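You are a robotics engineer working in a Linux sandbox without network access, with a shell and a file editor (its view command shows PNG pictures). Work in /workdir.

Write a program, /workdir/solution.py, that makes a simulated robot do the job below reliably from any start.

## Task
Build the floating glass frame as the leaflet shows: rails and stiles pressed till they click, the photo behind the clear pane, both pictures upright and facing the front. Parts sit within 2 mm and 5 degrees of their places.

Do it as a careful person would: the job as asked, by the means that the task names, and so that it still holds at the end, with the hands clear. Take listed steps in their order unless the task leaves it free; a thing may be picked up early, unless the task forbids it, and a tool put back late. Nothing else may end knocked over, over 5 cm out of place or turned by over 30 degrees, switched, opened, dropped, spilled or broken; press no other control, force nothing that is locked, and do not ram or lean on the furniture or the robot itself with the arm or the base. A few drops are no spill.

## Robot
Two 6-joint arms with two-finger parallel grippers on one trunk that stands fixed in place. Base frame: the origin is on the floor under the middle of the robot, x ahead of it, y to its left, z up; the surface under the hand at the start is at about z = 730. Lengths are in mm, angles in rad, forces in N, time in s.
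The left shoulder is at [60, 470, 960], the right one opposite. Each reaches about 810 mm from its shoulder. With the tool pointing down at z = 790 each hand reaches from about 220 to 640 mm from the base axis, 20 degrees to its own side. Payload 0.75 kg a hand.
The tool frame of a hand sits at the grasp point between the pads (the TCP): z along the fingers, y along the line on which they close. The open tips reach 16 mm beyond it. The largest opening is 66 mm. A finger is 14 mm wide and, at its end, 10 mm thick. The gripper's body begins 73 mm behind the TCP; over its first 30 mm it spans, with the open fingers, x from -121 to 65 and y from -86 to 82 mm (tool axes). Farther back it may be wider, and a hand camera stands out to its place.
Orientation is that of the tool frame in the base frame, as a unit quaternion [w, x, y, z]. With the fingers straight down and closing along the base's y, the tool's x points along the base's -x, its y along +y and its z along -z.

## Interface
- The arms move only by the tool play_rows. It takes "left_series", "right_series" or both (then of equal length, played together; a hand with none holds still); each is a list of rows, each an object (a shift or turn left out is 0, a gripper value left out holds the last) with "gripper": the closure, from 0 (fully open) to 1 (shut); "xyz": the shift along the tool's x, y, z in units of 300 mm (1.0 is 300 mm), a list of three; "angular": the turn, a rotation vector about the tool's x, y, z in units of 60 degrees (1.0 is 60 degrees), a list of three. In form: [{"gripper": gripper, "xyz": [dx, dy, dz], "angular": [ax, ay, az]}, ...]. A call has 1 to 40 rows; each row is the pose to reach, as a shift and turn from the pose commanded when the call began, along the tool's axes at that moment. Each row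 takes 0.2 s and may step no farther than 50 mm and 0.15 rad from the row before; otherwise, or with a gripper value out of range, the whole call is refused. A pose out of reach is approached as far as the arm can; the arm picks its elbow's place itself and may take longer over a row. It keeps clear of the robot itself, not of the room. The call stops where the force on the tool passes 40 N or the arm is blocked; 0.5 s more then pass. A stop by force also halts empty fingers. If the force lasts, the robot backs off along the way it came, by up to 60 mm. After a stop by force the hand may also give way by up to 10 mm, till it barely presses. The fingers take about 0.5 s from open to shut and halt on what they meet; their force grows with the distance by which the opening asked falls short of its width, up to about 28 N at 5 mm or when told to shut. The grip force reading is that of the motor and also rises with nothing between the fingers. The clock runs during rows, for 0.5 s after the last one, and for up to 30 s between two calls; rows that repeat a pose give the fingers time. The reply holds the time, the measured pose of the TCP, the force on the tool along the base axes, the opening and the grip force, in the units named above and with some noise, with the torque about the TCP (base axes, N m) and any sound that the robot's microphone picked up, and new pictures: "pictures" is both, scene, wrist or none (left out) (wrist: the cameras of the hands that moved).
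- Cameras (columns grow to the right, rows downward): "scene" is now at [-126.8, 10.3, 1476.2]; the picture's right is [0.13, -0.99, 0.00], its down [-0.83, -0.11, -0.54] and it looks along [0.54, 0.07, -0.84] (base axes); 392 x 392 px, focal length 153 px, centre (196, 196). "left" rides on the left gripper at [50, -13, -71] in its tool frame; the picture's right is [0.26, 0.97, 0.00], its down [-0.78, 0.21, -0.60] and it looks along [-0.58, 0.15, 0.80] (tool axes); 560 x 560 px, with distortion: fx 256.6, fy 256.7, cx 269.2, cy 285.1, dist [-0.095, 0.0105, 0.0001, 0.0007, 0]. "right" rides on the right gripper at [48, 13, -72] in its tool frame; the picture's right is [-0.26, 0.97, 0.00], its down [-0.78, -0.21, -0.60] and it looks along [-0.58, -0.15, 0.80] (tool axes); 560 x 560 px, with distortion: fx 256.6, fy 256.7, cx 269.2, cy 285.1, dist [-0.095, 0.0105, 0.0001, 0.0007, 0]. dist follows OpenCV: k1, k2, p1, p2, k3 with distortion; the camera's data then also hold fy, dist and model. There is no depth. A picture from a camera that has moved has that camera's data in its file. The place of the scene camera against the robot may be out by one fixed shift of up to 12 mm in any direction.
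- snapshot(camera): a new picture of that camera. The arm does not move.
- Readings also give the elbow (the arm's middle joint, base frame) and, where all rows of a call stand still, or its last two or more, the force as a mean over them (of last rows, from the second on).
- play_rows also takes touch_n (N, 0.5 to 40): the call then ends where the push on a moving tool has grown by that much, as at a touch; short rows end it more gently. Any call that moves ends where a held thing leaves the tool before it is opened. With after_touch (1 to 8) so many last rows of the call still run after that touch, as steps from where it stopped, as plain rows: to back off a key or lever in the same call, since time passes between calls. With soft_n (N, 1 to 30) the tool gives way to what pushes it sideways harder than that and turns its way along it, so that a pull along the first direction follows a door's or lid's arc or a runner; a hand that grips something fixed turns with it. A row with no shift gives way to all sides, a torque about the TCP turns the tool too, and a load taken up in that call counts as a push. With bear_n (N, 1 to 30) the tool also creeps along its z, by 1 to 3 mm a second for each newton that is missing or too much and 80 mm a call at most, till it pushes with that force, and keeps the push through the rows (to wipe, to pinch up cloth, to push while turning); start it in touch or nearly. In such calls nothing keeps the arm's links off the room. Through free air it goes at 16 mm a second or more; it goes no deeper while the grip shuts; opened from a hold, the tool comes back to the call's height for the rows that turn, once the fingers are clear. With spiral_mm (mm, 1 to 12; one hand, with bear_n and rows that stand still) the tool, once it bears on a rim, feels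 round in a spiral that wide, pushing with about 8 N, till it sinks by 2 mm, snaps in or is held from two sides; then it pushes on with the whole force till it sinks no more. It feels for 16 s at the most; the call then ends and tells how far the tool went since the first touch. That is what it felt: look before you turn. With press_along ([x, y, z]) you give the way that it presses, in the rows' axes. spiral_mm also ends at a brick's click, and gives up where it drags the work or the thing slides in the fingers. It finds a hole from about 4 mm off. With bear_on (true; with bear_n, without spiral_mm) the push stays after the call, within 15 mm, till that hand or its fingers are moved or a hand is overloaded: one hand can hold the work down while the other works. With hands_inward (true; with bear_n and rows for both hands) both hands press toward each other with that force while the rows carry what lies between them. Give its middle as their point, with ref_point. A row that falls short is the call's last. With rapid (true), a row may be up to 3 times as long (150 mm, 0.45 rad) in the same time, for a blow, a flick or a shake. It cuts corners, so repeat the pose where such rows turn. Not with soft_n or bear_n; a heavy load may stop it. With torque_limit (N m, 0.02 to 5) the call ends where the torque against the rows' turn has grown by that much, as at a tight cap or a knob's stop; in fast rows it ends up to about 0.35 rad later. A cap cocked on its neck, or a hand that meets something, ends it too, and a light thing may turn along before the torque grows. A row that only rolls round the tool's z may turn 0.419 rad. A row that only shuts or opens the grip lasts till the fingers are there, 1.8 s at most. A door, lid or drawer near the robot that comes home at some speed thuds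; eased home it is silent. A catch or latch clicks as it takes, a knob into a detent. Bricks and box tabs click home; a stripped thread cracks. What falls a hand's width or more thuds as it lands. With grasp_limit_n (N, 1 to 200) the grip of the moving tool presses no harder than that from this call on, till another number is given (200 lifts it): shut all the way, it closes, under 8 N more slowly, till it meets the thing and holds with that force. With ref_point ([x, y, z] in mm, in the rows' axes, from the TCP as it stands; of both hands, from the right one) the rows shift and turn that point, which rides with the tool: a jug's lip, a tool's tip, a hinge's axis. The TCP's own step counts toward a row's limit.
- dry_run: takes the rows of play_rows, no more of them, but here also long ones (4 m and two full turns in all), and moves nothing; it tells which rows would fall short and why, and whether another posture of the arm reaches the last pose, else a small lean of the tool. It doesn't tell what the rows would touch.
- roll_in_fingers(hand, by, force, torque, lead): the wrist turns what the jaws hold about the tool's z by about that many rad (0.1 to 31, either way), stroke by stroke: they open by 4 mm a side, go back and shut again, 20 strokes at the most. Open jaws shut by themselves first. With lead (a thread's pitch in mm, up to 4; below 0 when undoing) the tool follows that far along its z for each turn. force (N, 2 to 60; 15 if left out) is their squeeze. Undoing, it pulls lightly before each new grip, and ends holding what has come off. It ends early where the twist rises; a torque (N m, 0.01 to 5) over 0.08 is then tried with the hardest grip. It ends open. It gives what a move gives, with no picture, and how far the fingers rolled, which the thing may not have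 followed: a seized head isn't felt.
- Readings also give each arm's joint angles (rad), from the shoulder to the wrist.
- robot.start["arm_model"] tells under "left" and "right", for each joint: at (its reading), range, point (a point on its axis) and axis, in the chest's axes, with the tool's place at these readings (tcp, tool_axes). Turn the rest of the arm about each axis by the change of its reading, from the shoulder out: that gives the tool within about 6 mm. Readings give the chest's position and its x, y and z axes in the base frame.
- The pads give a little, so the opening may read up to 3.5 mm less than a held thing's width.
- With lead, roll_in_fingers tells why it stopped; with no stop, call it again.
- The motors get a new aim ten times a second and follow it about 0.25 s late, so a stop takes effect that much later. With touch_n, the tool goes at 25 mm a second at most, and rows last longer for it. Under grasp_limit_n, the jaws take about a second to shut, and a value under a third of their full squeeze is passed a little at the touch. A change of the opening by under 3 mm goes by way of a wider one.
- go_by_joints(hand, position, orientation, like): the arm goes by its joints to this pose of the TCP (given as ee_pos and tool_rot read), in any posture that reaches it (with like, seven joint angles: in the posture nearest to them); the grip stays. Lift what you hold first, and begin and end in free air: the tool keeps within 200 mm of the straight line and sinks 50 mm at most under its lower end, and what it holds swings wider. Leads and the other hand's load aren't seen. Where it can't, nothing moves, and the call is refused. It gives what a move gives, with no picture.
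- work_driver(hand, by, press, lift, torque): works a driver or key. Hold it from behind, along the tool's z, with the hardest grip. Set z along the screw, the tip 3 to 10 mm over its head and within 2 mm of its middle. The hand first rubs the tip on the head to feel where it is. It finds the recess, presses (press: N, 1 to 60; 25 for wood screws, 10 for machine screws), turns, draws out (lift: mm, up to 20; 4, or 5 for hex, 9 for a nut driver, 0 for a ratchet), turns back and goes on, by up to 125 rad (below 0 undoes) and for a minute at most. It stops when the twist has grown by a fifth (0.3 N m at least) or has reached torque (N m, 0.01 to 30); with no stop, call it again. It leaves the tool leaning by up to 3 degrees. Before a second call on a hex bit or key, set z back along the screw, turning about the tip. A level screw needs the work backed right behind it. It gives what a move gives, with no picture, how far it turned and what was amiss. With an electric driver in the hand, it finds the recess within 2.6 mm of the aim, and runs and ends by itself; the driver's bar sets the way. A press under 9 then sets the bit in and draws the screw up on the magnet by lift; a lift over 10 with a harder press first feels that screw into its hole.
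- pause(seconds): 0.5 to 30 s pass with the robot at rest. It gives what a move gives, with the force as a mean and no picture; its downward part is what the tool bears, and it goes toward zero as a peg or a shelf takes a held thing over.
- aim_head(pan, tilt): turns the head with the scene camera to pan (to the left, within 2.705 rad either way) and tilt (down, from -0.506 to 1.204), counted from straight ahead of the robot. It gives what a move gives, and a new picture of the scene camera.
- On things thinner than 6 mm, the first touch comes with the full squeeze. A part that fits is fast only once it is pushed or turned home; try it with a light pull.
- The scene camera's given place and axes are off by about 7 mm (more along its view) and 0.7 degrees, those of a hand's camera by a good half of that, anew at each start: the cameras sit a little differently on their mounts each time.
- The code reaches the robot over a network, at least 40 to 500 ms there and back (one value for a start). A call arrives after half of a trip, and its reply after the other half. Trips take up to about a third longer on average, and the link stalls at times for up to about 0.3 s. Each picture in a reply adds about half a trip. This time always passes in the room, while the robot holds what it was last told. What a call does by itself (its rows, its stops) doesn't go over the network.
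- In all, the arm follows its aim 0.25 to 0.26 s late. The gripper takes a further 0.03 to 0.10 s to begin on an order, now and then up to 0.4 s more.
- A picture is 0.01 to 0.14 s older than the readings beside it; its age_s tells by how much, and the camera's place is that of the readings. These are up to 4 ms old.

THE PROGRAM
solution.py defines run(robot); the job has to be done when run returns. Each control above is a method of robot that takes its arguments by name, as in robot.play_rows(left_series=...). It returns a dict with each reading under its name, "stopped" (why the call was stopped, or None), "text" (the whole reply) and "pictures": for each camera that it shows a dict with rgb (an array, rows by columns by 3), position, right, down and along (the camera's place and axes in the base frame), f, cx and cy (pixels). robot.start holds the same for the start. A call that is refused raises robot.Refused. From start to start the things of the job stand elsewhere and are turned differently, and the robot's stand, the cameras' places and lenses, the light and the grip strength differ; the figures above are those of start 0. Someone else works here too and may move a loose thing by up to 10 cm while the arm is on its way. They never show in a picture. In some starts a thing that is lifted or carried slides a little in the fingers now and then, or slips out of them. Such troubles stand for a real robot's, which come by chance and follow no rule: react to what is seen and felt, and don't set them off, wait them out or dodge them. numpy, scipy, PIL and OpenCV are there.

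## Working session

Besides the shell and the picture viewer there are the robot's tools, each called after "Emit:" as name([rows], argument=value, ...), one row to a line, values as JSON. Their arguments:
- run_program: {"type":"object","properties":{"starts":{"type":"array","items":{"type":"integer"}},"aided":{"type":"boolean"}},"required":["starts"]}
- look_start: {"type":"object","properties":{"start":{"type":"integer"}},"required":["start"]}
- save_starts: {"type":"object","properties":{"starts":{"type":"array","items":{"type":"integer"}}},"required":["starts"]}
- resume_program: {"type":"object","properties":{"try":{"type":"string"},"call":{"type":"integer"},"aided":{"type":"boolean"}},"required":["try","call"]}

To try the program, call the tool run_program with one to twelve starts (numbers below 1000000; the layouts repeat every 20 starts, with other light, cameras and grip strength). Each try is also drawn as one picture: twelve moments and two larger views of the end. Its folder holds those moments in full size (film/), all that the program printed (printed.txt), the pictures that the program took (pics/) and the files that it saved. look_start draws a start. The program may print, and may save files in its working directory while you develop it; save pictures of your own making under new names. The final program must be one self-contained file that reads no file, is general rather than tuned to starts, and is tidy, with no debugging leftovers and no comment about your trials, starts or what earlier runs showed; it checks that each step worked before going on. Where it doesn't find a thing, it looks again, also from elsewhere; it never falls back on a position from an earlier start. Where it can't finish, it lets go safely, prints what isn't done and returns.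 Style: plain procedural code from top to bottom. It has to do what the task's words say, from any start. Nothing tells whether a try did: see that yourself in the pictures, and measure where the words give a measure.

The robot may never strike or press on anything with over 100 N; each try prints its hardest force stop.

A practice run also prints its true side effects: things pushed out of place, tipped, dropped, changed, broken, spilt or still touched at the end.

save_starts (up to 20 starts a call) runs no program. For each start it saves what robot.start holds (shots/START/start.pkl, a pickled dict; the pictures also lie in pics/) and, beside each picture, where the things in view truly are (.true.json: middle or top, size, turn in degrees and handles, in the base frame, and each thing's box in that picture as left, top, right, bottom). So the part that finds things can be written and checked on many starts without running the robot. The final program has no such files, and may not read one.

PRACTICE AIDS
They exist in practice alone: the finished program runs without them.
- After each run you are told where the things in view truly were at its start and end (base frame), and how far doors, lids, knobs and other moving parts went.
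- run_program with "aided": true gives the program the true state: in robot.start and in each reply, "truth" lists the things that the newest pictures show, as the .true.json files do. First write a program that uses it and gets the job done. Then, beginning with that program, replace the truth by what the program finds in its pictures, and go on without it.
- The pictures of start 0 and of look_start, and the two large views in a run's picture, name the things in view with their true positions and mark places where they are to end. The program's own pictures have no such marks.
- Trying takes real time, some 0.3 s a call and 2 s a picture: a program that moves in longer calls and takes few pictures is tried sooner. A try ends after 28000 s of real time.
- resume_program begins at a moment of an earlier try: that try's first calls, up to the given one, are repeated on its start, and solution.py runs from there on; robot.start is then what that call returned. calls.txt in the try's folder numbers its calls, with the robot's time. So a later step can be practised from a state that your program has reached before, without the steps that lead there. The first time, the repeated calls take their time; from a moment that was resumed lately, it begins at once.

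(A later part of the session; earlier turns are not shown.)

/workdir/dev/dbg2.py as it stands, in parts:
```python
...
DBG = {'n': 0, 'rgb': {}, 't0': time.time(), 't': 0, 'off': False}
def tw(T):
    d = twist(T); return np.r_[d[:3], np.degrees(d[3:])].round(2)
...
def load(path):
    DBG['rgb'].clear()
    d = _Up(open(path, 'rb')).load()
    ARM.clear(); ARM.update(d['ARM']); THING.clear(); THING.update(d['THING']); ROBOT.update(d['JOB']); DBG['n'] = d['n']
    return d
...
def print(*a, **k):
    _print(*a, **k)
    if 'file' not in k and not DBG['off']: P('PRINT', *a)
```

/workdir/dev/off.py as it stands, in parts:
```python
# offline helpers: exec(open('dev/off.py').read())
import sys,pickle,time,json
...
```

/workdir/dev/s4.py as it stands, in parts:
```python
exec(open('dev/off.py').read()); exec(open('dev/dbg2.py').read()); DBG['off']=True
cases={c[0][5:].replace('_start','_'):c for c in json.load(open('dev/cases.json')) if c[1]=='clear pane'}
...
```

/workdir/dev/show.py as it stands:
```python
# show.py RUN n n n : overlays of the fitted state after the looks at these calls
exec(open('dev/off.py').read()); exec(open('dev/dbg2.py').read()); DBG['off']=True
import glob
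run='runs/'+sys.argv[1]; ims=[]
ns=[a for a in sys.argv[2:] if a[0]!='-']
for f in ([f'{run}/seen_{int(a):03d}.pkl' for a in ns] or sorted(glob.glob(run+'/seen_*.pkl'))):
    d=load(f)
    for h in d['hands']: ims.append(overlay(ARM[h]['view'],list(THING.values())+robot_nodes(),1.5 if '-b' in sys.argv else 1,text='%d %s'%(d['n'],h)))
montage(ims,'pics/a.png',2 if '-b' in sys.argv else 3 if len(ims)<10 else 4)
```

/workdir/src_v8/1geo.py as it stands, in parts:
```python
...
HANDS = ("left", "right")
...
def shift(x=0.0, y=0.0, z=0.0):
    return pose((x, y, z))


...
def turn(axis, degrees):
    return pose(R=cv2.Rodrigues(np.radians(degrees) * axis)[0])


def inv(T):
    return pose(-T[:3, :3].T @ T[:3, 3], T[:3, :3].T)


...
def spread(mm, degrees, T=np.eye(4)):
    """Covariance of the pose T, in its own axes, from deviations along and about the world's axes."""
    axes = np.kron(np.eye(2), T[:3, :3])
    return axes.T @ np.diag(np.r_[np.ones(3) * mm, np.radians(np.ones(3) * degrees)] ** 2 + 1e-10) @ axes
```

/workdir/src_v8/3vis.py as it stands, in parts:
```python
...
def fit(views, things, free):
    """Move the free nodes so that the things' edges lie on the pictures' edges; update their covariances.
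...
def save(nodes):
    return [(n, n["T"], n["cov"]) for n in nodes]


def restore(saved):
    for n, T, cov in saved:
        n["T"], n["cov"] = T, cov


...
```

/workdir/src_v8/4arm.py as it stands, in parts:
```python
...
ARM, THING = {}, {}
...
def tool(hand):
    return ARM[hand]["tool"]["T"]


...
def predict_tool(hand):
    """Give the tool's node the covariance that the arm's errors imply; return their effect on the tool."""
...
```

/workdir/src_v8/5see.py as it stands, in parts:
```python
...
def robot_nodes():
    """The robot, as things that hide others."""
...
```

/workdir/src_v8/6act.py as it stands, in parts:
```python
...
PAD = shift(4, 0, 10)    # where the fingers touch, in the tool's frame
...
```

View /workdir/pics/a.png

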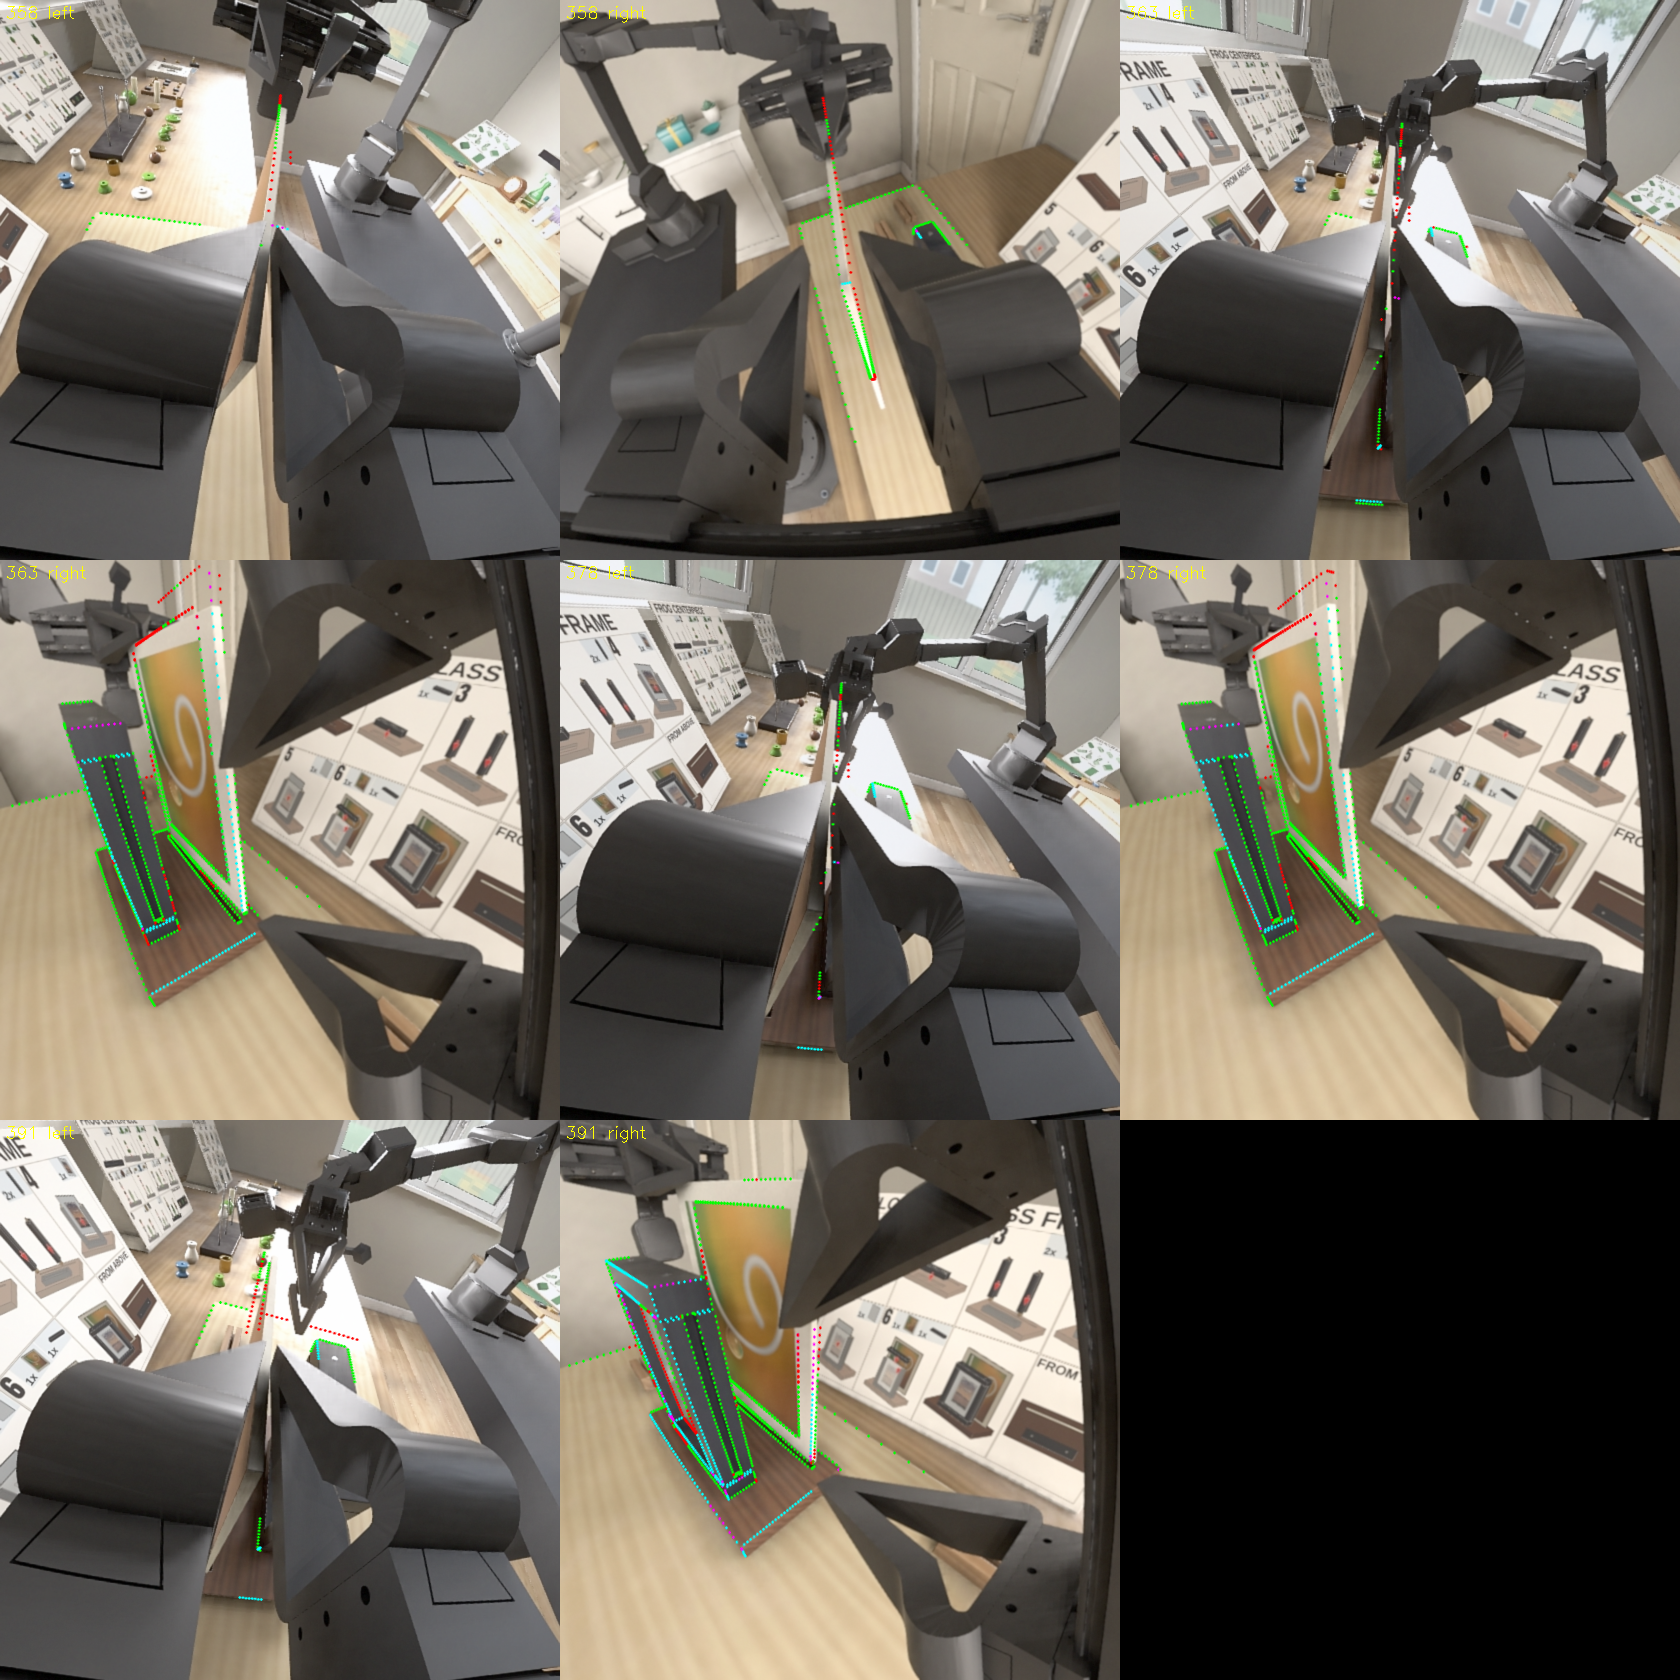

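```bash
cd /workdir && r=038_start199; n=$(grep -n "BEGIN carry_over second stile" runs/$r/log.txt | head -1 | cut -d: -f1); m=$(grep -n "DONE second stile" runs/$r/log.txt | head -1 | cut -d: -f1); sed -n $n,${m}p runs/$r/log.txt | grep "REL\|PLAN\|PRINT\|RESULT\|HOVER\|heard\|LOOK" | cut -c1-170 | awk 'NR<=75'; grep "DONE" runs/$r/log.txt
```

```text
[118 254s] LOOK ['left', 'right'] ['second stile'] 5.5s plinth 298/349 board 30/50 backdr 393/434 bottom 158/171 first  213/274 second 42/142(9/45) top ra 7/11
[118 254s] LOOK ['left', 'right'] ['second stile'] 1.0s plinth 289/344 board 29/52 backdr 385/385 bottom 160/169 first  211/275 second 231/255(58/65) top ra 45/49
[118 254s] REL second stile low [-28.8   0.7  41.2] z [42.2 52.6 53.6] rot [ 7.2 47.4  3.1] plinth [469.5  71.3]
[118 254s] RESULT carry_over second stile None
[121 278s] LOOK ['left', 'right'] ['second stile'] 0.8s plinth 175/211 board 22/34 backdr 399/399 bottom 92/98 first  186/262 second 240/268(72/82) top ra 40/47
[121 278s] REL second stile low [-6.9  0.8 24.1] z [25.2 27.4 28.5] rot [ 8.1 12.7  2.4] plinth [469.5  71.4]
[131 287s] HOVER second stile 10 moves low [-9.4 -5.1 21.3] high [-9.4 -6.2 25.4]
[133 287s] LOOK ['left', 'right'] ['second stile'] 0.4s plinth 177/198 board 22/33 backdr 423/423 bottom 95/105 first  192/261 second 239/271(72/82) top ra 42/47
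[133 287s] REL second stile low [-9.3 -4.7 21.2] z [22.2 24.3 25.3] rot [ 7.3 11.9  3.4] plinth [469.4  71.3]
[143 296s] HOVER second stile 10 moves low [-12.3  -9.6  23.2] high [-12.4 -10.9  27. ]
[145 296s] LOOK ['left', 'right'] ['second stile'] 0.4s plinth 173/199 board 22/31 backdr 447/447 bottom 94/106 first  201/273 second 227/264(70/82) top ra 45/48
[145 296s] REL second stile low [-12.2  -9.2  23.6] z [24.5 26.5 27.4] rot [ 6.5 11.   4.3] plinth [469.4  71.3]
[155 305s] HOVER second stile 10 moves low [-14.3 -14.7  23.5] high [-14.5 -16.1  27.3]
[159 306s] LOOK ['left', 'right'] ['second stile'] 0.9s plinth 177/205 board 23/31 backdr 453/453 bottom 94/103 first  205/280 second 201/233(72/81) top ra 47/48
[159 306s] REL second stile low [-14.4 -14.7  24.6] z [25.3 27.4 28.2] rot [ 5.2 10.8  4.7] plinth [469.4  71.1]
[159 306s] RESULT enter second stile False
[163 310s] LOOK ['left', 'right'] ['second stile'] 0.8s plinth 183/205 board 23/32 backdr 462/462 bottom 98/105 first  198/267 second 219/255(72/84) top ra 46/48
[163 310s] REL second stile low [-14.7 -18.7  23.5] z [24.2 26.5 27.2] rot [ 4.9 11.3  4.3] plinth [469.5  71.2]
[166 312s] LOOK ['left', 'right'] ['second stile'] 0.4s plinth 184/206 board 23/32 backdr 462/462 bottom 95/104 first  197/267 second 200/241(72/84) top ra 44/48
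[166 312s] REL second stile low [-14.7 -18.6  23.8] z [24.5 26.8 27.5] rot [ 4.9 11.2  4.4] plinth [469.4  71.2]
[176 321s] HOVER second stile 10 moves low [-16.2 -19.9  26.6] high [-16.5 -21.4  30. ]
[178 321s] LOOK ['left', 'right'] ['second stile'] 0.4s plinth 190/220 board 24/33 backdr 458/458 bottom 93/99 first  212/276 second 212/240(76/83) top ra 40/44
[178 321s] REL second stile low [-16.2 -19.5  26.4] z [27.  29.1 29.8] rot [ 4.4 10.2  4.7] plinth [469.5  71.1]
[188 330s] HOVER second stile 10 moves low [-17.2 -24.3  25.8] high [-17.5 -25.7  29.1]
[190 330s] LOOK ['left', 'right'] ['second stile'] 0.4s plinth 192/216 board 25/33 backdr 461/461 bottom 95/111 first  212/277 second 209/239(77/84) top ra 32/40
[190 330s] REL second stile low [-17.3 -24.2  25.8] z [26.3 28.5 29.1] rot [ 3.7 10.5  4.6] plinth [469.5  71. ]
[200 338s] HOVER second stile 10 moves low [-18.8 -27.2  26.3] high [-19.1 -28.6  29.5]
[204 340s] LOOK ['left', 'right'] ['second stile'] 0.8s plinth 199/216 board 24/33 backdr 465/465 bottom 98/112 first  220/283 second 239/266(82/89) top ra 29/31
[204 340s] REL second stile low [-18.7 -26.9  26.5] z [26.9 29.2 29.6] rot [ 2.9 10.2  4.9] plinth [469.3  70.6]
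[204 340s] RESULT enter second stile False
[208 344s] LOOK ['left', 'right'] ['second stile'] 0.8s plinth 205/219 board 25/34 backdr 462/462 bottom 103/110 first  226/292 second 251/273(81/89) top ra 24/30
[208 344s] REL second stile low [-20.  -27.8  26.6] z [27.  29.3 29.8] rot [ 2.9 10.2  5.4] plinth [469.2  70.6]
[211 346s] LOOK ['left', 'right'] ['second stile'] 0.4s plinth 204/218 board 24/34 backdr 459/459 bottom 105/112 first  224/290 second 248/270(78/86) top ra 22/30
[211 346s] REL second stile low [-20.  -28.   26.5] z [27.  29.3 29.7] rot [ 2.8 10.2  5.5] plinth [469.2  70.6]
[221 354s] HOVER second stile 10 moves low [-21.  -31.5  26.2] high [-21.4 -33.1  29.4]
[223 354s] LOOK ['left', 'right'] ['second stile'] 0.3s plinth 207/223 board 24/33 backdr 466/466 bottom 106/112 first  227/289 second 257/272(84/88) top ra 25/27
[223 354s] REL second stile low [-20.9 -31.1  26.3] z [26.7 29.1 29.4] rot [ 2.3 10.3  5.5] plinth [469.1  70.4]
[233 363s] HOVER second stile 10 moves low [-21.3 -33.5  25.9] high [-21.6 -35.   29. ]
[235 363s] LOOK ['left', 'right'] ['second stile'] 0.4s plinth 205/221 board 24/33 backdr 472/472 bottom 110/114 first  222/283 second 257/270(84/87) top ra 23/28
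[235 363s] REL second stile low [-21.3 -32.6  25.9] z [26.3 28.7 29.1] rot [ 2.  10.5  5.5] plinth [469.1  70.3]
[245 372s] HOVER second stile 10 moves low [-21.6 -33.8  25.7] high [-21.9 -35.4  28.8]
[249 374s] LOOK ['left', 'right'] ['second stile'] 0.8s plinth 204/218 board 24/33 backdr 471/471 bottom 102/106 first  225/287 second 256/269(85/88) top ra 22/28
[249 374s] REL second stile low [-21.4 -33.3  25.7] z [26.  28.5 28.8] rot [ 1.8 10.6  5.3] plinth [468.9  69.7]
[249 374s] RESULT enter second stile False
[253 377s] LOOK ['left', 'right'] ['second stile'] 0.8s plinth 202/215 board 24/33 backdr 475/475 bottom 110/113 first  222/282 second 258/269(85/87) top ra 24/28
[253 377s] REL second stile low [-21.4 -33.6  25.6] z [25.9 28.4 28.7] rot [ 1.7 10.6  5.3] plinth [468.9  69.7]
[256 379s] LOOK ['left', 'right'] ['second stile'] 0.4s plinth 201/214 board 24/33 backdr 472/472 bottom 111/116 first  224/282 second 259/270(85/87) top ra 22/28
[256 379s] REL second stile low [-21.4 -33.8  25.6] z [25.9 28.4 28.7] rot [ 1.7 10.7  5.3] plinth [468.8  69.7]
[266 388s] HOVER second stile 10 moves low [-21.5 -34.4  25.7] high [-21.9 -35.9  28.8]
[268 388s] LOOK ['left', 'right'] ['second stile'] 0.3s plinth 198/210 board 24/33 backdr 472/472 bottom 112/117 first  229/287 second 253/269(80/87) top ra 23/28
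[268 388s] REL second stile low [-21.5 -33.9  25.7] z [25.9 28.5 28.8] rot [ 1.6 10.5  5.3] plinth [468.8  69.6]
[278 396s] HOVER second stile 10 moves low [-22.  -34.5  25.8] high [-22.4 -36.   28.8]
[280 396s] LOOK ['left', 'right'] ['second stile'] 0.4s plinth 197/211 board 24/33 backdr 473/473 bottom 110/117 first  231/289 second 260/271(85/87) top ra 22/27
[280 396s] REL second stile low [-21.7 -34.1  25.7] z [26.  28.6 28.8] rot [ 1.5 10.6  5.4] plinth [468.8  69.5]
[290 406s] HOVER second stile 10 moves low [-21.7 -34.8  25.9] high [-22.1 -36.3  28.9]
[294 407s] LOOK ['left', 'right'] ['second stile'] 0.6s plinth 202/214 board 24/33 backdr 466/466 bottom 102/109 first  229/286 second 253/267(81/85) top ra 17/26
[294 407s] REL second stile low [-21.8 -34.4  25.7] z [25.9 28.5 28.8] rot [ 1.4 10.6  5.3] plinth [468.7  69.2]
[294 407s] RESULT enter second stile False
[298 410s] LOOK ['left', 'right'] ['second stile'] 0.6s plinth 204/218 board 24/33 backdr 469/469 bottom 101/107 first  228/286 second 258/270(82/86) top ra 18/27
[298 410s] REL second stile low [-21.8 -34.6  25.7] z [25.9 28.5 28.7] rot [ 1.2 10.6  5.2] plinth [468.7  69.2]
[298 410s] PRINT the second stile does not go into its seat; trying again
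[303 430s] LOOK ['right'] ['second stile'] 2.3s second 20/40(8/20) top ra 72/72
[303 430s] LOOK ['right'] ['second stile'] 0.7s second 68/69(28/28) top ra 35/35
[313 455s] LOOK ['right'] ['second stile'] 0.4s plinth 23/23 board 2/2 bottom 6/7 second 122/122(41/41) top ra 59/59
[313 455s] PLAN second stile right cost 0.5 pad [ 0.  0. 24.] dir [-0.91  0.   -0.42] camx [ 0.42 -0.   -0.91] stop None 1.9s
[316 463s] LOOK ['right'] ['second stile'] 0.3s plinth 22/22 board 8/8 backdr 16/16 second 161/171(30/30) top ra 31/31
[319 466s] LOOK ['right'] ['second stile'] 0.3s plinth 4/5 backdr 1/1 second 113/119(14/15) top ra 27/27
[324 472s] LOOK ['right'] ['second stile'] 0.6s plinth 12/13 board 7/7 backdr 11/11 second 91/91(16/16) top ra 30/30
[330 495s] LOOK ['left', 'right'] ['second stile'] 0.6s plinth 296/318 board 28/39 backdr 316/316 bottom 204/205 first  255/267 second 265/278(57/63)
[330 495s] REL second stile low [ 3.4  4.  39.1] z [40.3 40.8 42. ] rot [ 8.8 -6.1  0.2] plinth [469.2  69. ]
[330 495s] RESULT carry_over second stile None
[333 498s] LOOK ['left', 'right'] ['second stile'] 0.6s plinth 276/308 board 31/39 backdr 336/336 bottom 224/229 first  241/255 second 269/282(65/67)
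[333 498s] REL second stile low [ 4.3  1.6 22.5] z [23.7 24.2 25.4] rot [ 9.1 -6.   0.4] plinth [469.2  68.9]
[335 502s] HOVER second stile 2 moves low [ 2.   2.2 18.9] high [ 1.8  2.1 21.7]
[337 502s] LOOK ['left', 'right'] ['second stile'] 0.3s plinth 237/276 board 21/38 backdr 335/335 bottom 238/245 first  253/267 second 264/277(64/65)
[43 98s] DONE bottom rail [-0.04 -0.06  0.    0.01 -0.   -0.01] clicks 1
[99 208s] DONE first stile [-0.    0.2   0.7  -0.08 -0.06 -0.33] clicks 2
[349 517s] DONE second stile [-0.17 -0.2   0.09  0.02 -0.08  0.05] clicks 3
[412 617s] DONE photo pane [ 0.7   0.06  0.33 -0.13 -0.4  -0.12] clicks 3
[459 702s] DONE clear pane [ 0.72 -0.43  0.22  0.06 -0.43 -0.56] clicks 3
[552 873s] DONE top rail [-0.14  0.2   1.63  0.05  0.   -0.21] clicks 4
[607 968s] DONE backdrop [-0.17 -0.52  1.15 -0.11  0.03  0.02] clicks 4
```

```bash
cd /workdir && r=038_start199; n=$(grep -n "^\[10[0-9] " runs/$r/log.txt | head -1 | cut -d: -f1); m=$(grep -n "^\[131 " runs/$r/log.txt | head -1 | cut -d: -f1); sed -n $n,${m}p runs/$r/log.txt | grep -v "innov" | cut -c1-190; echo; m=$(grep -n "^\[290 " runs/$r/log.txt | head -1 | cut -d: -f1); sed -n $((m-4)),$((m+3))p runs/$r/log.txt | cut -c1-200;  python dev/show.py 038_start199 118 121
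```

```text
[100 212s]     r 1  at [440.79  23.46 941.23] F [-4.3, -3.3, -0.9] op 36.2   
[101 216s]     r 17  at [ 383.94 -165.36  793.01] F [3.0, 3.1, -0.5] op 36.2   
[101 216s]         miss [4.43 4.59 0.93] [ 0.76 -0.55 -0.21] dq [-0.08  0.43 -0.89 -0.46 -0.32  0.68] side [0 0 0 0 0 0]
[102 216s] LOOK ['right'] ['second stile'] 0.3s plinth 56/56 board 1/1 backdr 8/8 second 96/107(21/21) top ra 47/47
[102 216s]        second stile moved [-0.01  0.43  0.32  0.14 -0.   -0.  ] at [ -46.22 -241.75   -6.11   -2.12  -89.99   -2.13] sd [0.03 0.28 0.31 0.11 0.01 0.01]
[103 218s]     r 3  at [ 381.67 -169.57  785.07] F [0.3, 1.2, 1.3] op 36.2   
[103 218s]         miss [-1.75  0.2   2.06] [-0.03  0.06  0.19] dq [ 0.19 -0.44  0.23  0.37  0.18 -0.41] side [0 0 0 0 0 0]
[104 219s]     r 6  at [ 392.18 -172.51  757.79] F [-3.0, -1.9, 0.7] op 36.2   
[104 219s]         miss [-1.8  -2.34 -2.56] [-0.46  0.31 -0.2 ] dq [0.03 0.23 0.21 0.06 0.21 0.1 ] side [0 0 0 0 0 0]
[105 219s] LOOK ['right'] ['second stile'] 0.4s plinth 10/10 second 126/129(16/16) top ra 41/41
[105 219s]        second stile moved [-0.   -0.23 -0.13 -0.05  0.    0.  ] at [ -46.11 -241.98   -6.11   -2.16  -89.99   -2.16] sd [0.04 0.24 0.23 0.11 0.01 0.01]
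[106 221s]     r 3  at [ 393.79 -169.9   758.42] F [-0.7, -0.9, -1.2] op 36.2   
[106 221s]         miss [-0.31  0.47 -1.92] [-0.2   0.08  0.19] dq [ 0.09  0.35 -0.16 -0.09  0.01 -0.04] side [0 0 0 0 0 0]
[107 222s]     r 3  at [ 396.94 -169.75  762.06] F [1.5, 1.8, -1.5] op 36.2   
[107 222s]         miss [2.84 0.62 1.71] [ 0.5  -0.29  0.23] dq [-0.34 -0.17 -0.05 -0.33 -0.54 -0.08] side [0 0 0 0 0 0]
[108 223s]     r 3  at [ 393.56 -170.61  761.03] F [0.9, 1.9, -0.3] op 36.2   
[108 223s]         miss [-0.54 -0.24  0.69] [-0.12  0.09 -0.15] dq [ 0.06 -0.11 -0.01  0.37  0.29 -0.23] side [0 0 0 0 0 0]
[109 224s]     r 1  at [ 392.97 -170.89  760.95] F [0.3, -0.9, 0.5] op 17.2   
[110 226s]     r 8  at [ 392.22 -170.04  795.82] F [1.0, 1.8, -2.9] op 17.2   
[110 226s]         miss [-0.76  0.85 -0.13] [ 0.25 -0.05 -0.23] dq [ 0.14 -0.01  0.07 -0.12 -0.13  0.56] side [0 0 0 0 0 0]
[111 226s] LOOK ['right'] ['second stile'] 0.6s plinth 55/55 board 7/7 backdr 17/17 second 88/88(17/17) top ra 46/46
[111 226s]        second stile moved [-2.17 -0.14  0.06 -0.05  0.75  0.72] at [ -46.15 -241.47   26.64   -2.7   -89.35   -2.03] sd [0.47 0.08 0.15 0.07 0.37 0.28]
[111 226s] CHECKPOINT held second stile
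[111 226s] BEGIN carry_over second stile
[112 232s]     l 20  at [ 309.37  446.81 1097.2 ] F [1.8, 0.0, -0.9] op 35.3   
[112 232s]         miss [-1.48 -1.08 -1.87] [-0.6  -0.07  0.06] dq [ 0.18 -0.4   0.68 -0.6  -0.44  0.05] side [0 0 0 0 0 0]
[113 241s]     r 40  at [ 454.09  -18.71 1011.24] F [-2.5, -5.5, -0.4] op 17.7   
[114 244s]     r 10  at [433.66   6.86 846.  ] F [-1.0, -4.4, 0.8] op 16.7   
[114 244s]         miss [ 1.46 -2.13  1.2 ] [-0.67  0.07  0.02] dq [-0.23 -0.32  0.28  0.12 -0.09 -0.8 ] side [0 0 0 0 0 0]
[115 244s]     l 1  at [ 309.18  447.2  1098.7 ] F [1.1, -0.5, -0.1] op 65.9   
[116 254s]     l 17  at [454.11  91.67 970.12] F [-6.7, 4.7, -2.2] op 65.9   
[116 254s]         miss [-0.51  2.48  0.87] [ 0.66 -0.12  0.14] dq [-0.04 -0.3   0.18  0.69  0.33 -0.37] side [0 0 0 0 0 0]
[118 254s] LOOK ['left', 'right'] ['second stile'] 5.5s plinth 298/349 board 30/50 backdr 393/434 bottom 158/171 first  213/274 second 42/142(9/45) top ra 7/11
[118 254s]        second stile moved [0. 0. 0. 0. 0. 0.] at [ -24.01  -57.35   56.46    9.7    13.85 -178.28] sd [1.11 1.   1.01 1.5  1.55 1.53]
[118 254s] LOOK ['left', 'right'] ['second stile'] 1.0s plinth 289/344 board 29/52 backdr 385/385 bottom 160/169 first  211/275 second 231/255(58/65) top ra 45/49
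[118 254s]        second stile moved [-0.07  0.01  0.07  0.05 -0.02 -0.07] at [ -43.46  -58.16   60.47  -71.16   10.76 -161.7 ] sd [0.11 0.03 0.11 0.1  0.09 0.2 ]
[118 254s] REL second stile low [-28.8   0.7  41.2] z [42.2 52.6 53.6] rot [ 7.2 47.4  3.1] plinth [469.5  71.3]
[118 254s] RESULT carry_over second stile None
[118 254s] BEGIN enter second stile
[119 278s]     r 40  at [429.34   9.01 827.67] F [-1.8, -5.2, 3.5] op 16.6  ['right hand out of reach, approached as far as the arm can: row 31 (row 31: joint 2 at its end (1 is at the shoul
[119 278s]         miss [ 2.77 -1.11  7.23] [-1.26 18.39  2.49] dq [  2.07 -15.18  19.74  11.21 -12.49   3.61] side [0 0 0 0 0 0]
[121 278s] LOOK ['left', 'right'] ['second stile'] 0.8s plinth 175/211 board 22/34 backdr 399/399 bottom 92/98 first  186/262 second 240/268(72/82) top ra 40/47
[121 278s]        second stile moved [-0.02 -0.1  -0.2   0.03 -0.16  0.7 ] at [ -30.12  -58.29   42.89  -19.68   12.54 -176.05] sd [0.1  0.04 0.1  0.1  0.09 0.18]
[121 278s] REL second stile low [-6.9  0.8 24.1] z [25.2 27.4 28.5] rot [ 8.1 12.7  2.4] plinth [469.5  71.4]
[122 280s]     r 28  at [429.15   8.16 828.54] F [-1.2, -1.6, 2.5] op 16.6  ['right hand out of reach, approached as far as the arm can: row 1 (row 1: joint 2 at its end (1 is at the shoulde
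[122 280s]         miss [ 2.72 -2.09 12.97] [-1.02 18.39  3.4 ] dq [  1.95 -17.22  23.12  10.79 -12.22   5.26] side [0 0 0 0 0 0]
[123 280s]     r 27  at [429.05   7.76 828.04] F [0.0, 0.1, 1.4] op 16.6  ['right hand out of reach, approached as far as the arm can: row 1 (row 1: joint 2 at its end (1 is at the shoulder)
[123 280s]         miss [ 2.62 -2.5  12.47] [-0.86 18.22  3.43] dq [  1.93 -17.08  23.07  10.71 -12.04   5.5 ] side [0 0 0 0 0 0]
[124 281s]     r 27  at [428.56   6.14 826.16] F [0.3, 2.1, 0.1] op 16.6  ['right hand out of reach, approached as far as the arm can: row 1 (row 1: joint 2 at its end (1 is at the shoulder)
[124 281s]         miss [ 2.13 -4.11 10.59] [-1.12 18.21  3.43] dq [  1.9  -17.03  23.54  10.58 -11.88   5.73] side [0 0 0 0 0 0]
[125 282s]     r 27  at [428.66   4.84 824.57] F [0.8, 2.5, 0.2] op 16.6  ['right hand out of reach, approached as far as the arm can: row 1 (row 1: joint 2 at its end (1 is at the shoulder)
[125 282s]         miss [ 2.23 -5.41  9.  ] [-1.33 18.38  3.29] dq [  1.86 -17.01  23.79  10.67 -11.89   5.74] side [0 0 0 0 0 0]
[126 283s]     r 27  at [428.46   4.24 823.78] F [1.2, 2.9, -0.3] op 16.6  ['right hand out of reach, approached as far as the arm can: row 1 (row 1: joint 2 at its end (1 is at the shoulder
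[126 283s]         miss [ 2.03 -6.02  8.21] [-1.44 18.46  3.34] dq [  1.85 -17.05  24.06  10.63 -11.91   5.87] side [0 0 0 0 0 0]
[127 284s]     r 28  at [428.07   3.82 823.88] F [0.6, 3.1, 0.2] op 16.6  ['right hand out of reach, approached as far as the arm can: row 1 (row 1: joint 2 at its end (1 is at the shoulder)
[127 284s]         miss [ 1.64 -6.43  8.31] [-1.44 18.05  3.31] dq [  1.83 -16.88  23.99  10.4  -11.52   5.96] side [0 0 0 0 0 0]
[128 285s]     r 27  at [427.6    4.41 824.6 ] F [2.1, 7.6, -2.6] op 16.6  ['right hand out of reach, approached as far as the arm can: row 1 (row 1: joint 2 at its end (1 is at the shoulder
[128 285s]         miss [ 1.17 -5.85  9.03] [-1.64 17.85  3.65] dq [  1.83 -17.    24.3    9.96 -11.52   6.1 ] side [0 0 0 0 0 0]
[129 285s]     r 27  at [426.54   3.69 825.04] F [1.6, 7.2, -2.3] op 16.6  ['right hand out of reach, approached as far as the arm can: row 1 (row 1: joint 2 at its end (1 is at the shoulder
[129 285s]         miss [ 0.11 -6.57  9.47] [-2.15 17.66  3.9 ] dq [  1.82 -17.29  25.12   9.48 -11.37   6.22] side [0 0 0 0 0 0]
[130 286s]     r 27  at [426.13   3.09 825.04] F [2.9, 7.1, -1.8] op 16.6  ['right hand out of reach, approached as far as the arm can: row 1 (row 1: joint 2 at its end (1 is at the shoulder
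[130 286s]         miss [-0.29 -7.17  9.47] [-1.99 17.72  3.95] dq [  1.85 -17.42  25.38   9.56 -11.33   6.49] side [0 0 0 0 0 0]
[131 287s]     r 27  at [426.14   2.88 825.15] F [2.8, 6.6, -1.0] op 16.6  ['right hand out of reach, approached as far as the arm can: row 1 (row 1: joint 2 at its end (1 is at the shoulder

[288 404s]     r 28  at [412.59 -25.8  828.85] F [0.0, 6.4, 8.1] op 16.6  ['right hand out of reach, approached as far as the arm can: row 1 (row 1: joint 2 at its end (1 is at the shoulder); short by
[288 404s]         miss [-13.37 -34.16  13.7 ] [-8.   16.02  5.8 ] dq [  1.16 -21.82  38.19   4.57  -8.44   9.2 ] side [0 0 0 0 0 0]
[289 405s]     r 28  at [412.49 -25.9  828.85] F [1.8, 6.8, 7.5] op 16.6  ['right hand out of reach, approached as far as the arm can: row 1 (row 1: joint 2 at its end (1 is at the shoulder); short by
[289 405s]         miss [-13.47 -34.27  13.7 ] [-8.   16.02  5.8 ] dq [  1.17 -21.83  38.22   4.58  -8.42   9.22] side [0 0 0 0 0 0]
[290 406s]     r 28  at [412.49 -25.91 828.86] F [1.7, 5.6, 8.8] op 16.6  ['right hand out of reach, approached as far as the arm can: row 1 (row 1: joint 2 at its end (1 is at the shoulder); short by
[290 406s]         miss [-13.46 -34.27  13.71] [-8.1  16.01  5.85] dq [  1.15 -21.86  38.31   4.48  -8.44   9.19] side [0 0 0 0 0 0]
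[290 406s] HOVER second stile 10 moves low [-21.7 -34.8  25.9] high [-22.1 -36.3  28.9]
[291 406s]     r 7  at [412.48 -26.01 828.85] F [1.7, 6.1, 8.9] op 16.6  ['right hand out of reach, approached as far as the arm can: row 1 (row 1: joint 2 at its end (1 is at the shoulder); short by 
```

View /workdir/pics/a.png

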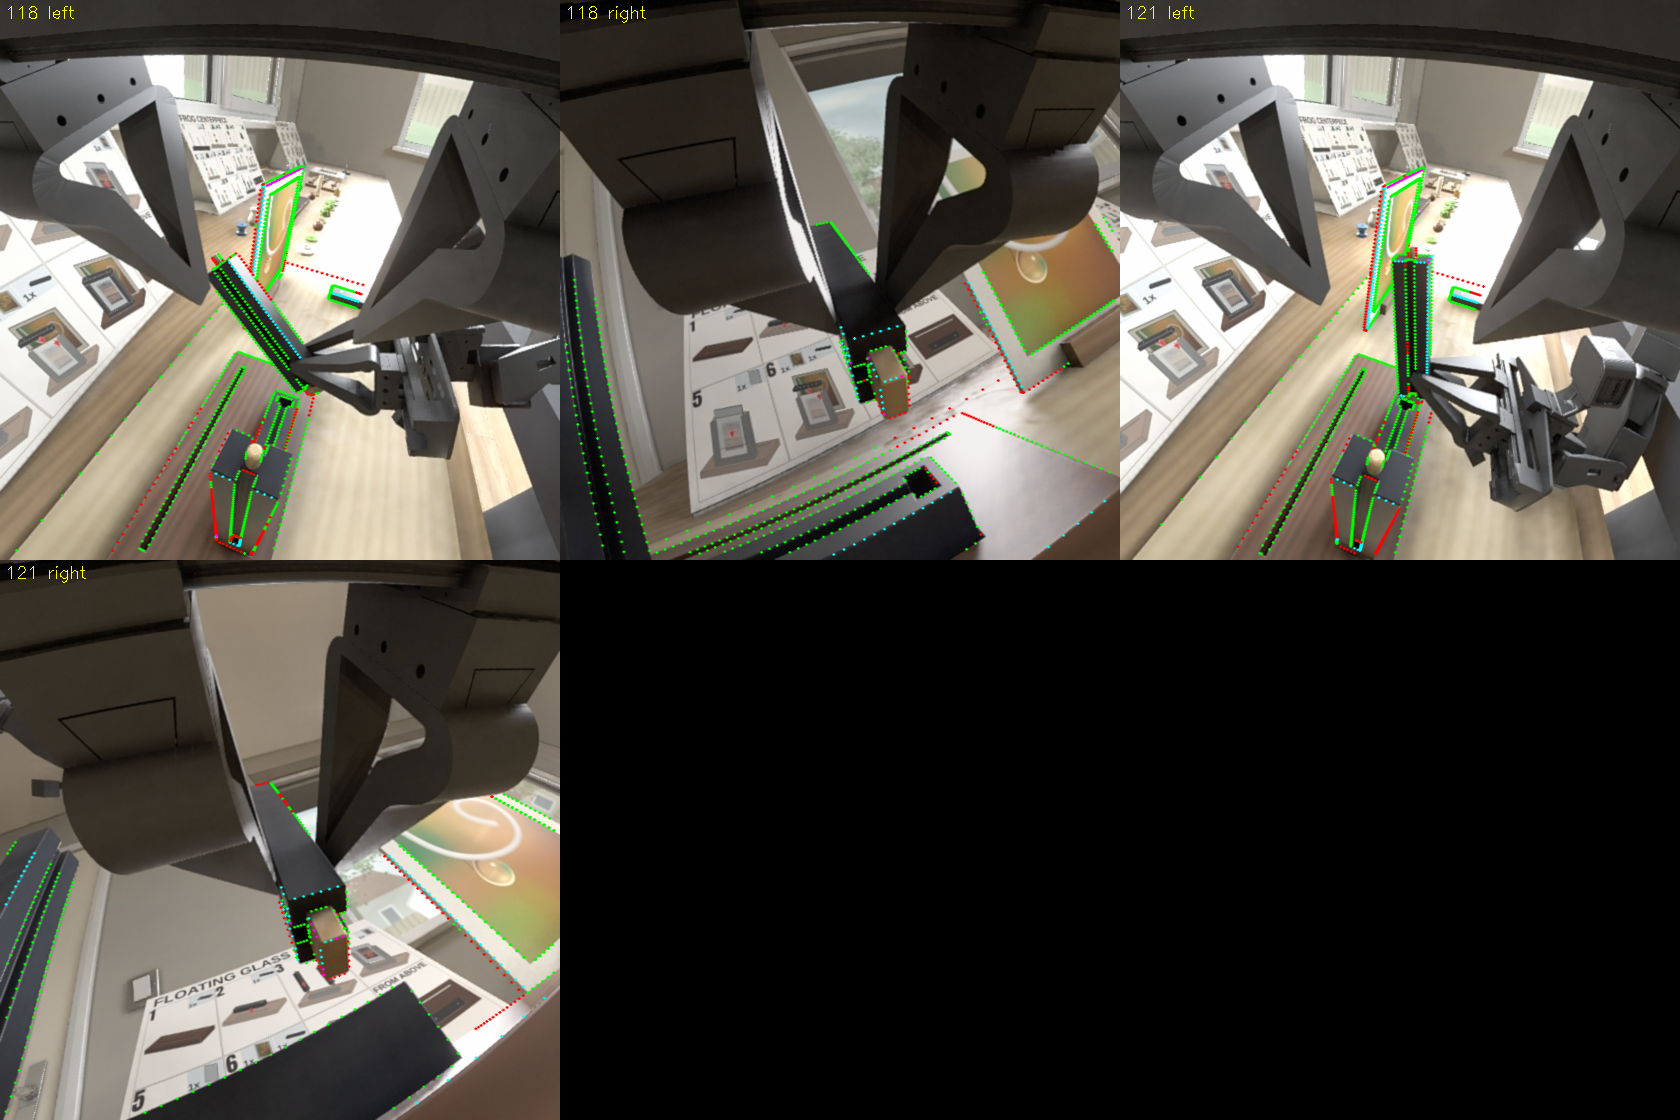

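```bash
cd /workdir && cat dev/off.py | head -14; cat > dev/h1.py <<'E'
exec(open('dev/off.py').read()); exec(open('dev/dbg2.py').read()); DBG['off']=True
load('runs/038_start204/seen_358.pkl'); T0=THING['backdrop']['T']; G=THING['backdrop']['grip'][0]
print('belief vs nominal', tw(G@T0))
load('runs/038_start204/look_363.pkl'); name='backdrop'; th=THING[name]; views=[ARM[h]['view'] for h in HANDS]
for h in HANDS: predict_tool(h)
free=[th]+[ARM[h]['tool'] for h in HANDS]; before=save(free); hand='left'
for lab,B in (('belief',T0),('nominal',inv(G))):
  for sw in (-9,0,9):
    for mm in (0,9,18,27):
        T=inv(tool(hand))@shift(z=-mm)@tool(hand)@PAD@turn(Y,sw)@inv(PAD)@B
        th.update(T=T,cov=spread((5,1,5),(1.5,4,1.5),T)); t=time.time()
        c=fit(views,list(THING.values())+robot_nodes(),free); f,e=c.sum(0)[:2]
        print(lab,sw,mm,'score %.0f'%(f-.4*e),c[list(THING).index(name)],tw(G@th['T']),'%.1fs'%(time.time()-t)); restore(before)
E
python dev/h1.py
```

```text
# offline helpers: exec(open('dev/off.py').read())
import sys,pickle,time,json
sys.path.append('/workdir'); import build
exec(build.src)
np.set_printoptions(precision=2,suppress=True,linewidth=220)
def tw(T):
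    d=twist(T); return np.r_[d[:3],np.degrees(d[3:])].round(2)
def sd(n):
    d=np.sqrt(np.diag(n['cov'])); return np.r_[d[:3],np.degrees(d[3:])].round(2)
def montage(ims,path,w=3):
    ims=list(ims); w=min(w,len(ims))
    ims=[cv2.resize(i,ims[0].shape[1::-1]) for i in ims]
    while len(ims)%w: ims.append(np.zeros_like(ims[0]))
    cv2.imwrite(path,np.vstack([np.hstack(ims[i:i+w]) for i in range(0,len(ims),w)]))
belief vs nominal [ 0.19 -0.7   1.05  7.81  0.71 -0.3 ]
belief -9 0 score 238 [121 286 323  61 157] [  0.91  24.14 -13.7   19.98  -0.75  -1.2 ] 1.7s
belief -9 9 score 210 [111 290 328  61 165] [  1.76  30.96 -14.86  19.71   0.26  -1.13] 1.6s
belief -9 18 score 399 [324 338 343 173 187] [  3.73  18.38 -31.67  10.26  -1.09   0.12] 1.7s
belief -9 27 score 397 [325 338 343 174 187] [  3.75  18.57 -32.12   9.78  -0.98  -0.03] 1.1s
belief 0 0 score 244 [142 292 329  22 157] [ 0.73  6.77  1.63  7.16  0.05 -0.06] 1.5s
belief 0 9 score 342 [259 336 353 120 185] [ -2.02   2.28 -21.05   8.73  -0.56  -0.86] 1.5s
belief 0 18 score 333 [258 338 357 116 185] [ -1.87   3.23 -21.06   9.18  -0.85  -0.69] 1.5s
belief 0 27 score 402 [318 336 341 167 185] [  3.69  18.45 -32.31   9.41  -0.89  -0.11] 1.4s
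belief 9 0 score 218 [101 263 304  17 140] [ -1.33 -17.69   9.57  -2.08   1.43   1.82] 1.4s
belief 9 9 score 221 [137 295 318  32 150] [ -3.2  -20.45  -8.66  -3.6    1.48   0.8 ] 1.3s
belief 9 18 score 285 [214 333 346  95 181] [ -3.35  -4.23 -19.94   4.99   0.03  -1.22] 1.4s
belief 9 27 score 251 [146 307 335  98 172] [ -0.04 -20.52 -30.16   2.35  -0.87  -3.17] 1.5s
nominal -9 0 score 239 [136 297 334  87 172] [ -1.12  20.65 -14.56  16.12   1.02  -0.81] 1.4s
nominal -9 9 score 405 [333 339 344 181 186] [  3.73  20.16 -31.52   9.65  -1.03   0.41] 1.5s
nominal -9 18 score 410 [323 337 342 172 186] [  3.68  18.59 -32.18   9.61  -0.92  -0.06] 1.3s
nominal -9 27 score 411 [322 337 342 171 186] [  3.67  18.59 -32.21   9.61  -0.92  -0.07] 1.3s
nominal 0 0 score 256 [163 319 334  37 173] [ -1.65   2.87 -14.24   4.94   0.87  -0.18] 1.5s
nominal 0 9 score 334 [262 338 356 120 187] [ -2.11   2.66 -21.9    7.93  -0.38  -0.6 ] 1.5s
nominal 0 18 score 339 [268 341 359 124 188] [ -2.09   2.65 -22.18   7.66  -0.31  -0.61] 1.4s
nominal 0 27 score 401 [329 330 345 177 178] [  3.26  16.87 -31.89   8.98  -0.77  -0.12] 1.3s
nominal 9 0 score 212 [104 261 299  13 134] [ -2.09 -20.02  10.7   -5.84   2.05   1.39] 1.4s
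nominal 9 9 score 225 [139 295 320  39 153] [ -3.7  -23.56  -7.07  -5.67   1.86   0.89] 1.3s
nominal 9 18 score 215 [141 317 342  41 172] [ -1.23 -13.46 -17.08  -2.71   1.03   1.31] 1.4s
nominal 9 27 score 219 [146 322 343  43 175] [ -1.89 -14.82 -17.68  -2.25   1.15   0.92] 1.5s
```

```bash
cd /workdir && cat > dev/hov.py <<'E'
import re,glob,numpy as np,collections
C=collections.Counter(); N=collections.Counter()
for f in sorted(glob.glob('runs/03[3568]*/log.txt')):
    L=open(f).read().splitlines()
    for i,l in enumerate(L):
        m=re.search(r'HOVER (.*?) (\d+) moves',l)
        if not m: continue
        n=int(m[2]); ms=[]
        for k in range(i-1,0,-1):
            if len(ms)>=n: break
            q=re.search(r'miss \[(.*?)\]',L[k])
            if q: ms.append([float(x) for x in q[1].split()])
        ms=np.array(ms[::-1]).reshape(-1,3); N[n]+=1
        big=[ (np.abs(ms[j:j+3].mean(0)).max()) for j in range(len(ms)-2)]
        if big and max(big)>2.2 and '199' not in f: print(f.split('/')[1],l.split(']')[0],m[1],n,np.round(max(big),1),ms[:,2])
print(sorted(N.items()))
E
python dev/hov.py
```

```text
033_start122 [336 724s backdrop 7 2.2 [-0.37 -1.97  1.58  0.94 -4.8  -2.82  0.87]
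033_start123 [335 713s top rail 6 2.3 [-2.51  3.96  2.62  0.34 -3.77  0.87]
033_start129 [32 160s bottom rail 3 2.3 [-2.28 -2.63 -1.96]
035_start141 [305 719s top rail 3 2.6 [ 7.06 -1.2   1.91]
035_start153 [202 518s clear pane 3 2.4 [-4.07 -2.31 -0.94]
035_start153 [349 874s backdrop 4 3.8 [-5.33 -3.17 -2.96 -0.37]
035_start153 [359 888s backdrop 8 2.3 [-0.33  3.65  2.23  0.92 -1.39 -1.67 -2.91  0.48]
035_start153 [365 897s backdrop 4 3.4 [-4.55  4.98  3.31  1.96]
035_start154 [199 590s clear pane 6 3.2 [-3.28  4.75 -7.44  3.42  4.17  1.94]
036_start136 [182 511s photo pane 6 2.2 [-1.32 -2.56 -2.79  3.64  2.44 -2.64]
036_start160 [162 415s photo pane 3 2.4 [-2.09 -3.78 -1.3 ]
036_start161 [280 722s top rail 10 2.7 [-2.56  9.91 -4.66  2.71 -5.19 -1.23  0.37  6.88 -5.3  -2.88]
036_start161 [292 741s top rail 10 4.0 [ 3.79  3.89 -4.84 -0.27 -3.33  8.77 -4.69  7.85 -5.17 -2.72]
036_start163 [194 510s clear pane 3 2.4 [-2.03 -2.75 -2.28]
036_start179 [308 685s top rail 4 3.1 [ 2.14  2.36  4.85 -0.54]
038_start201 [353 805s backdrop 6 2.6 [ 4.74 -4.85 -1.83 -1.08  0.25  0.46]
038_start204 [376 806s backdrop 10 6.9 [6.82 6.84 7.18 6.79 6.68 6.58 6.58 6.48 6.48 6.38]
038_start213 [261 555s top rail 5 2.6 [ 0.67  7.34 -0.21 -4.58  2.28]
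038_start213 [428 889s backdrop 5 2.5 [ 4.29  3.4  -0.31 -1.38 -1.04]
[(0, 344), (1, 135), (2, 97), (3, 69), (4, 51), (5, 29), (6, 18), (7, 11), (8, 7), (9, 2), (10, 19)]
```

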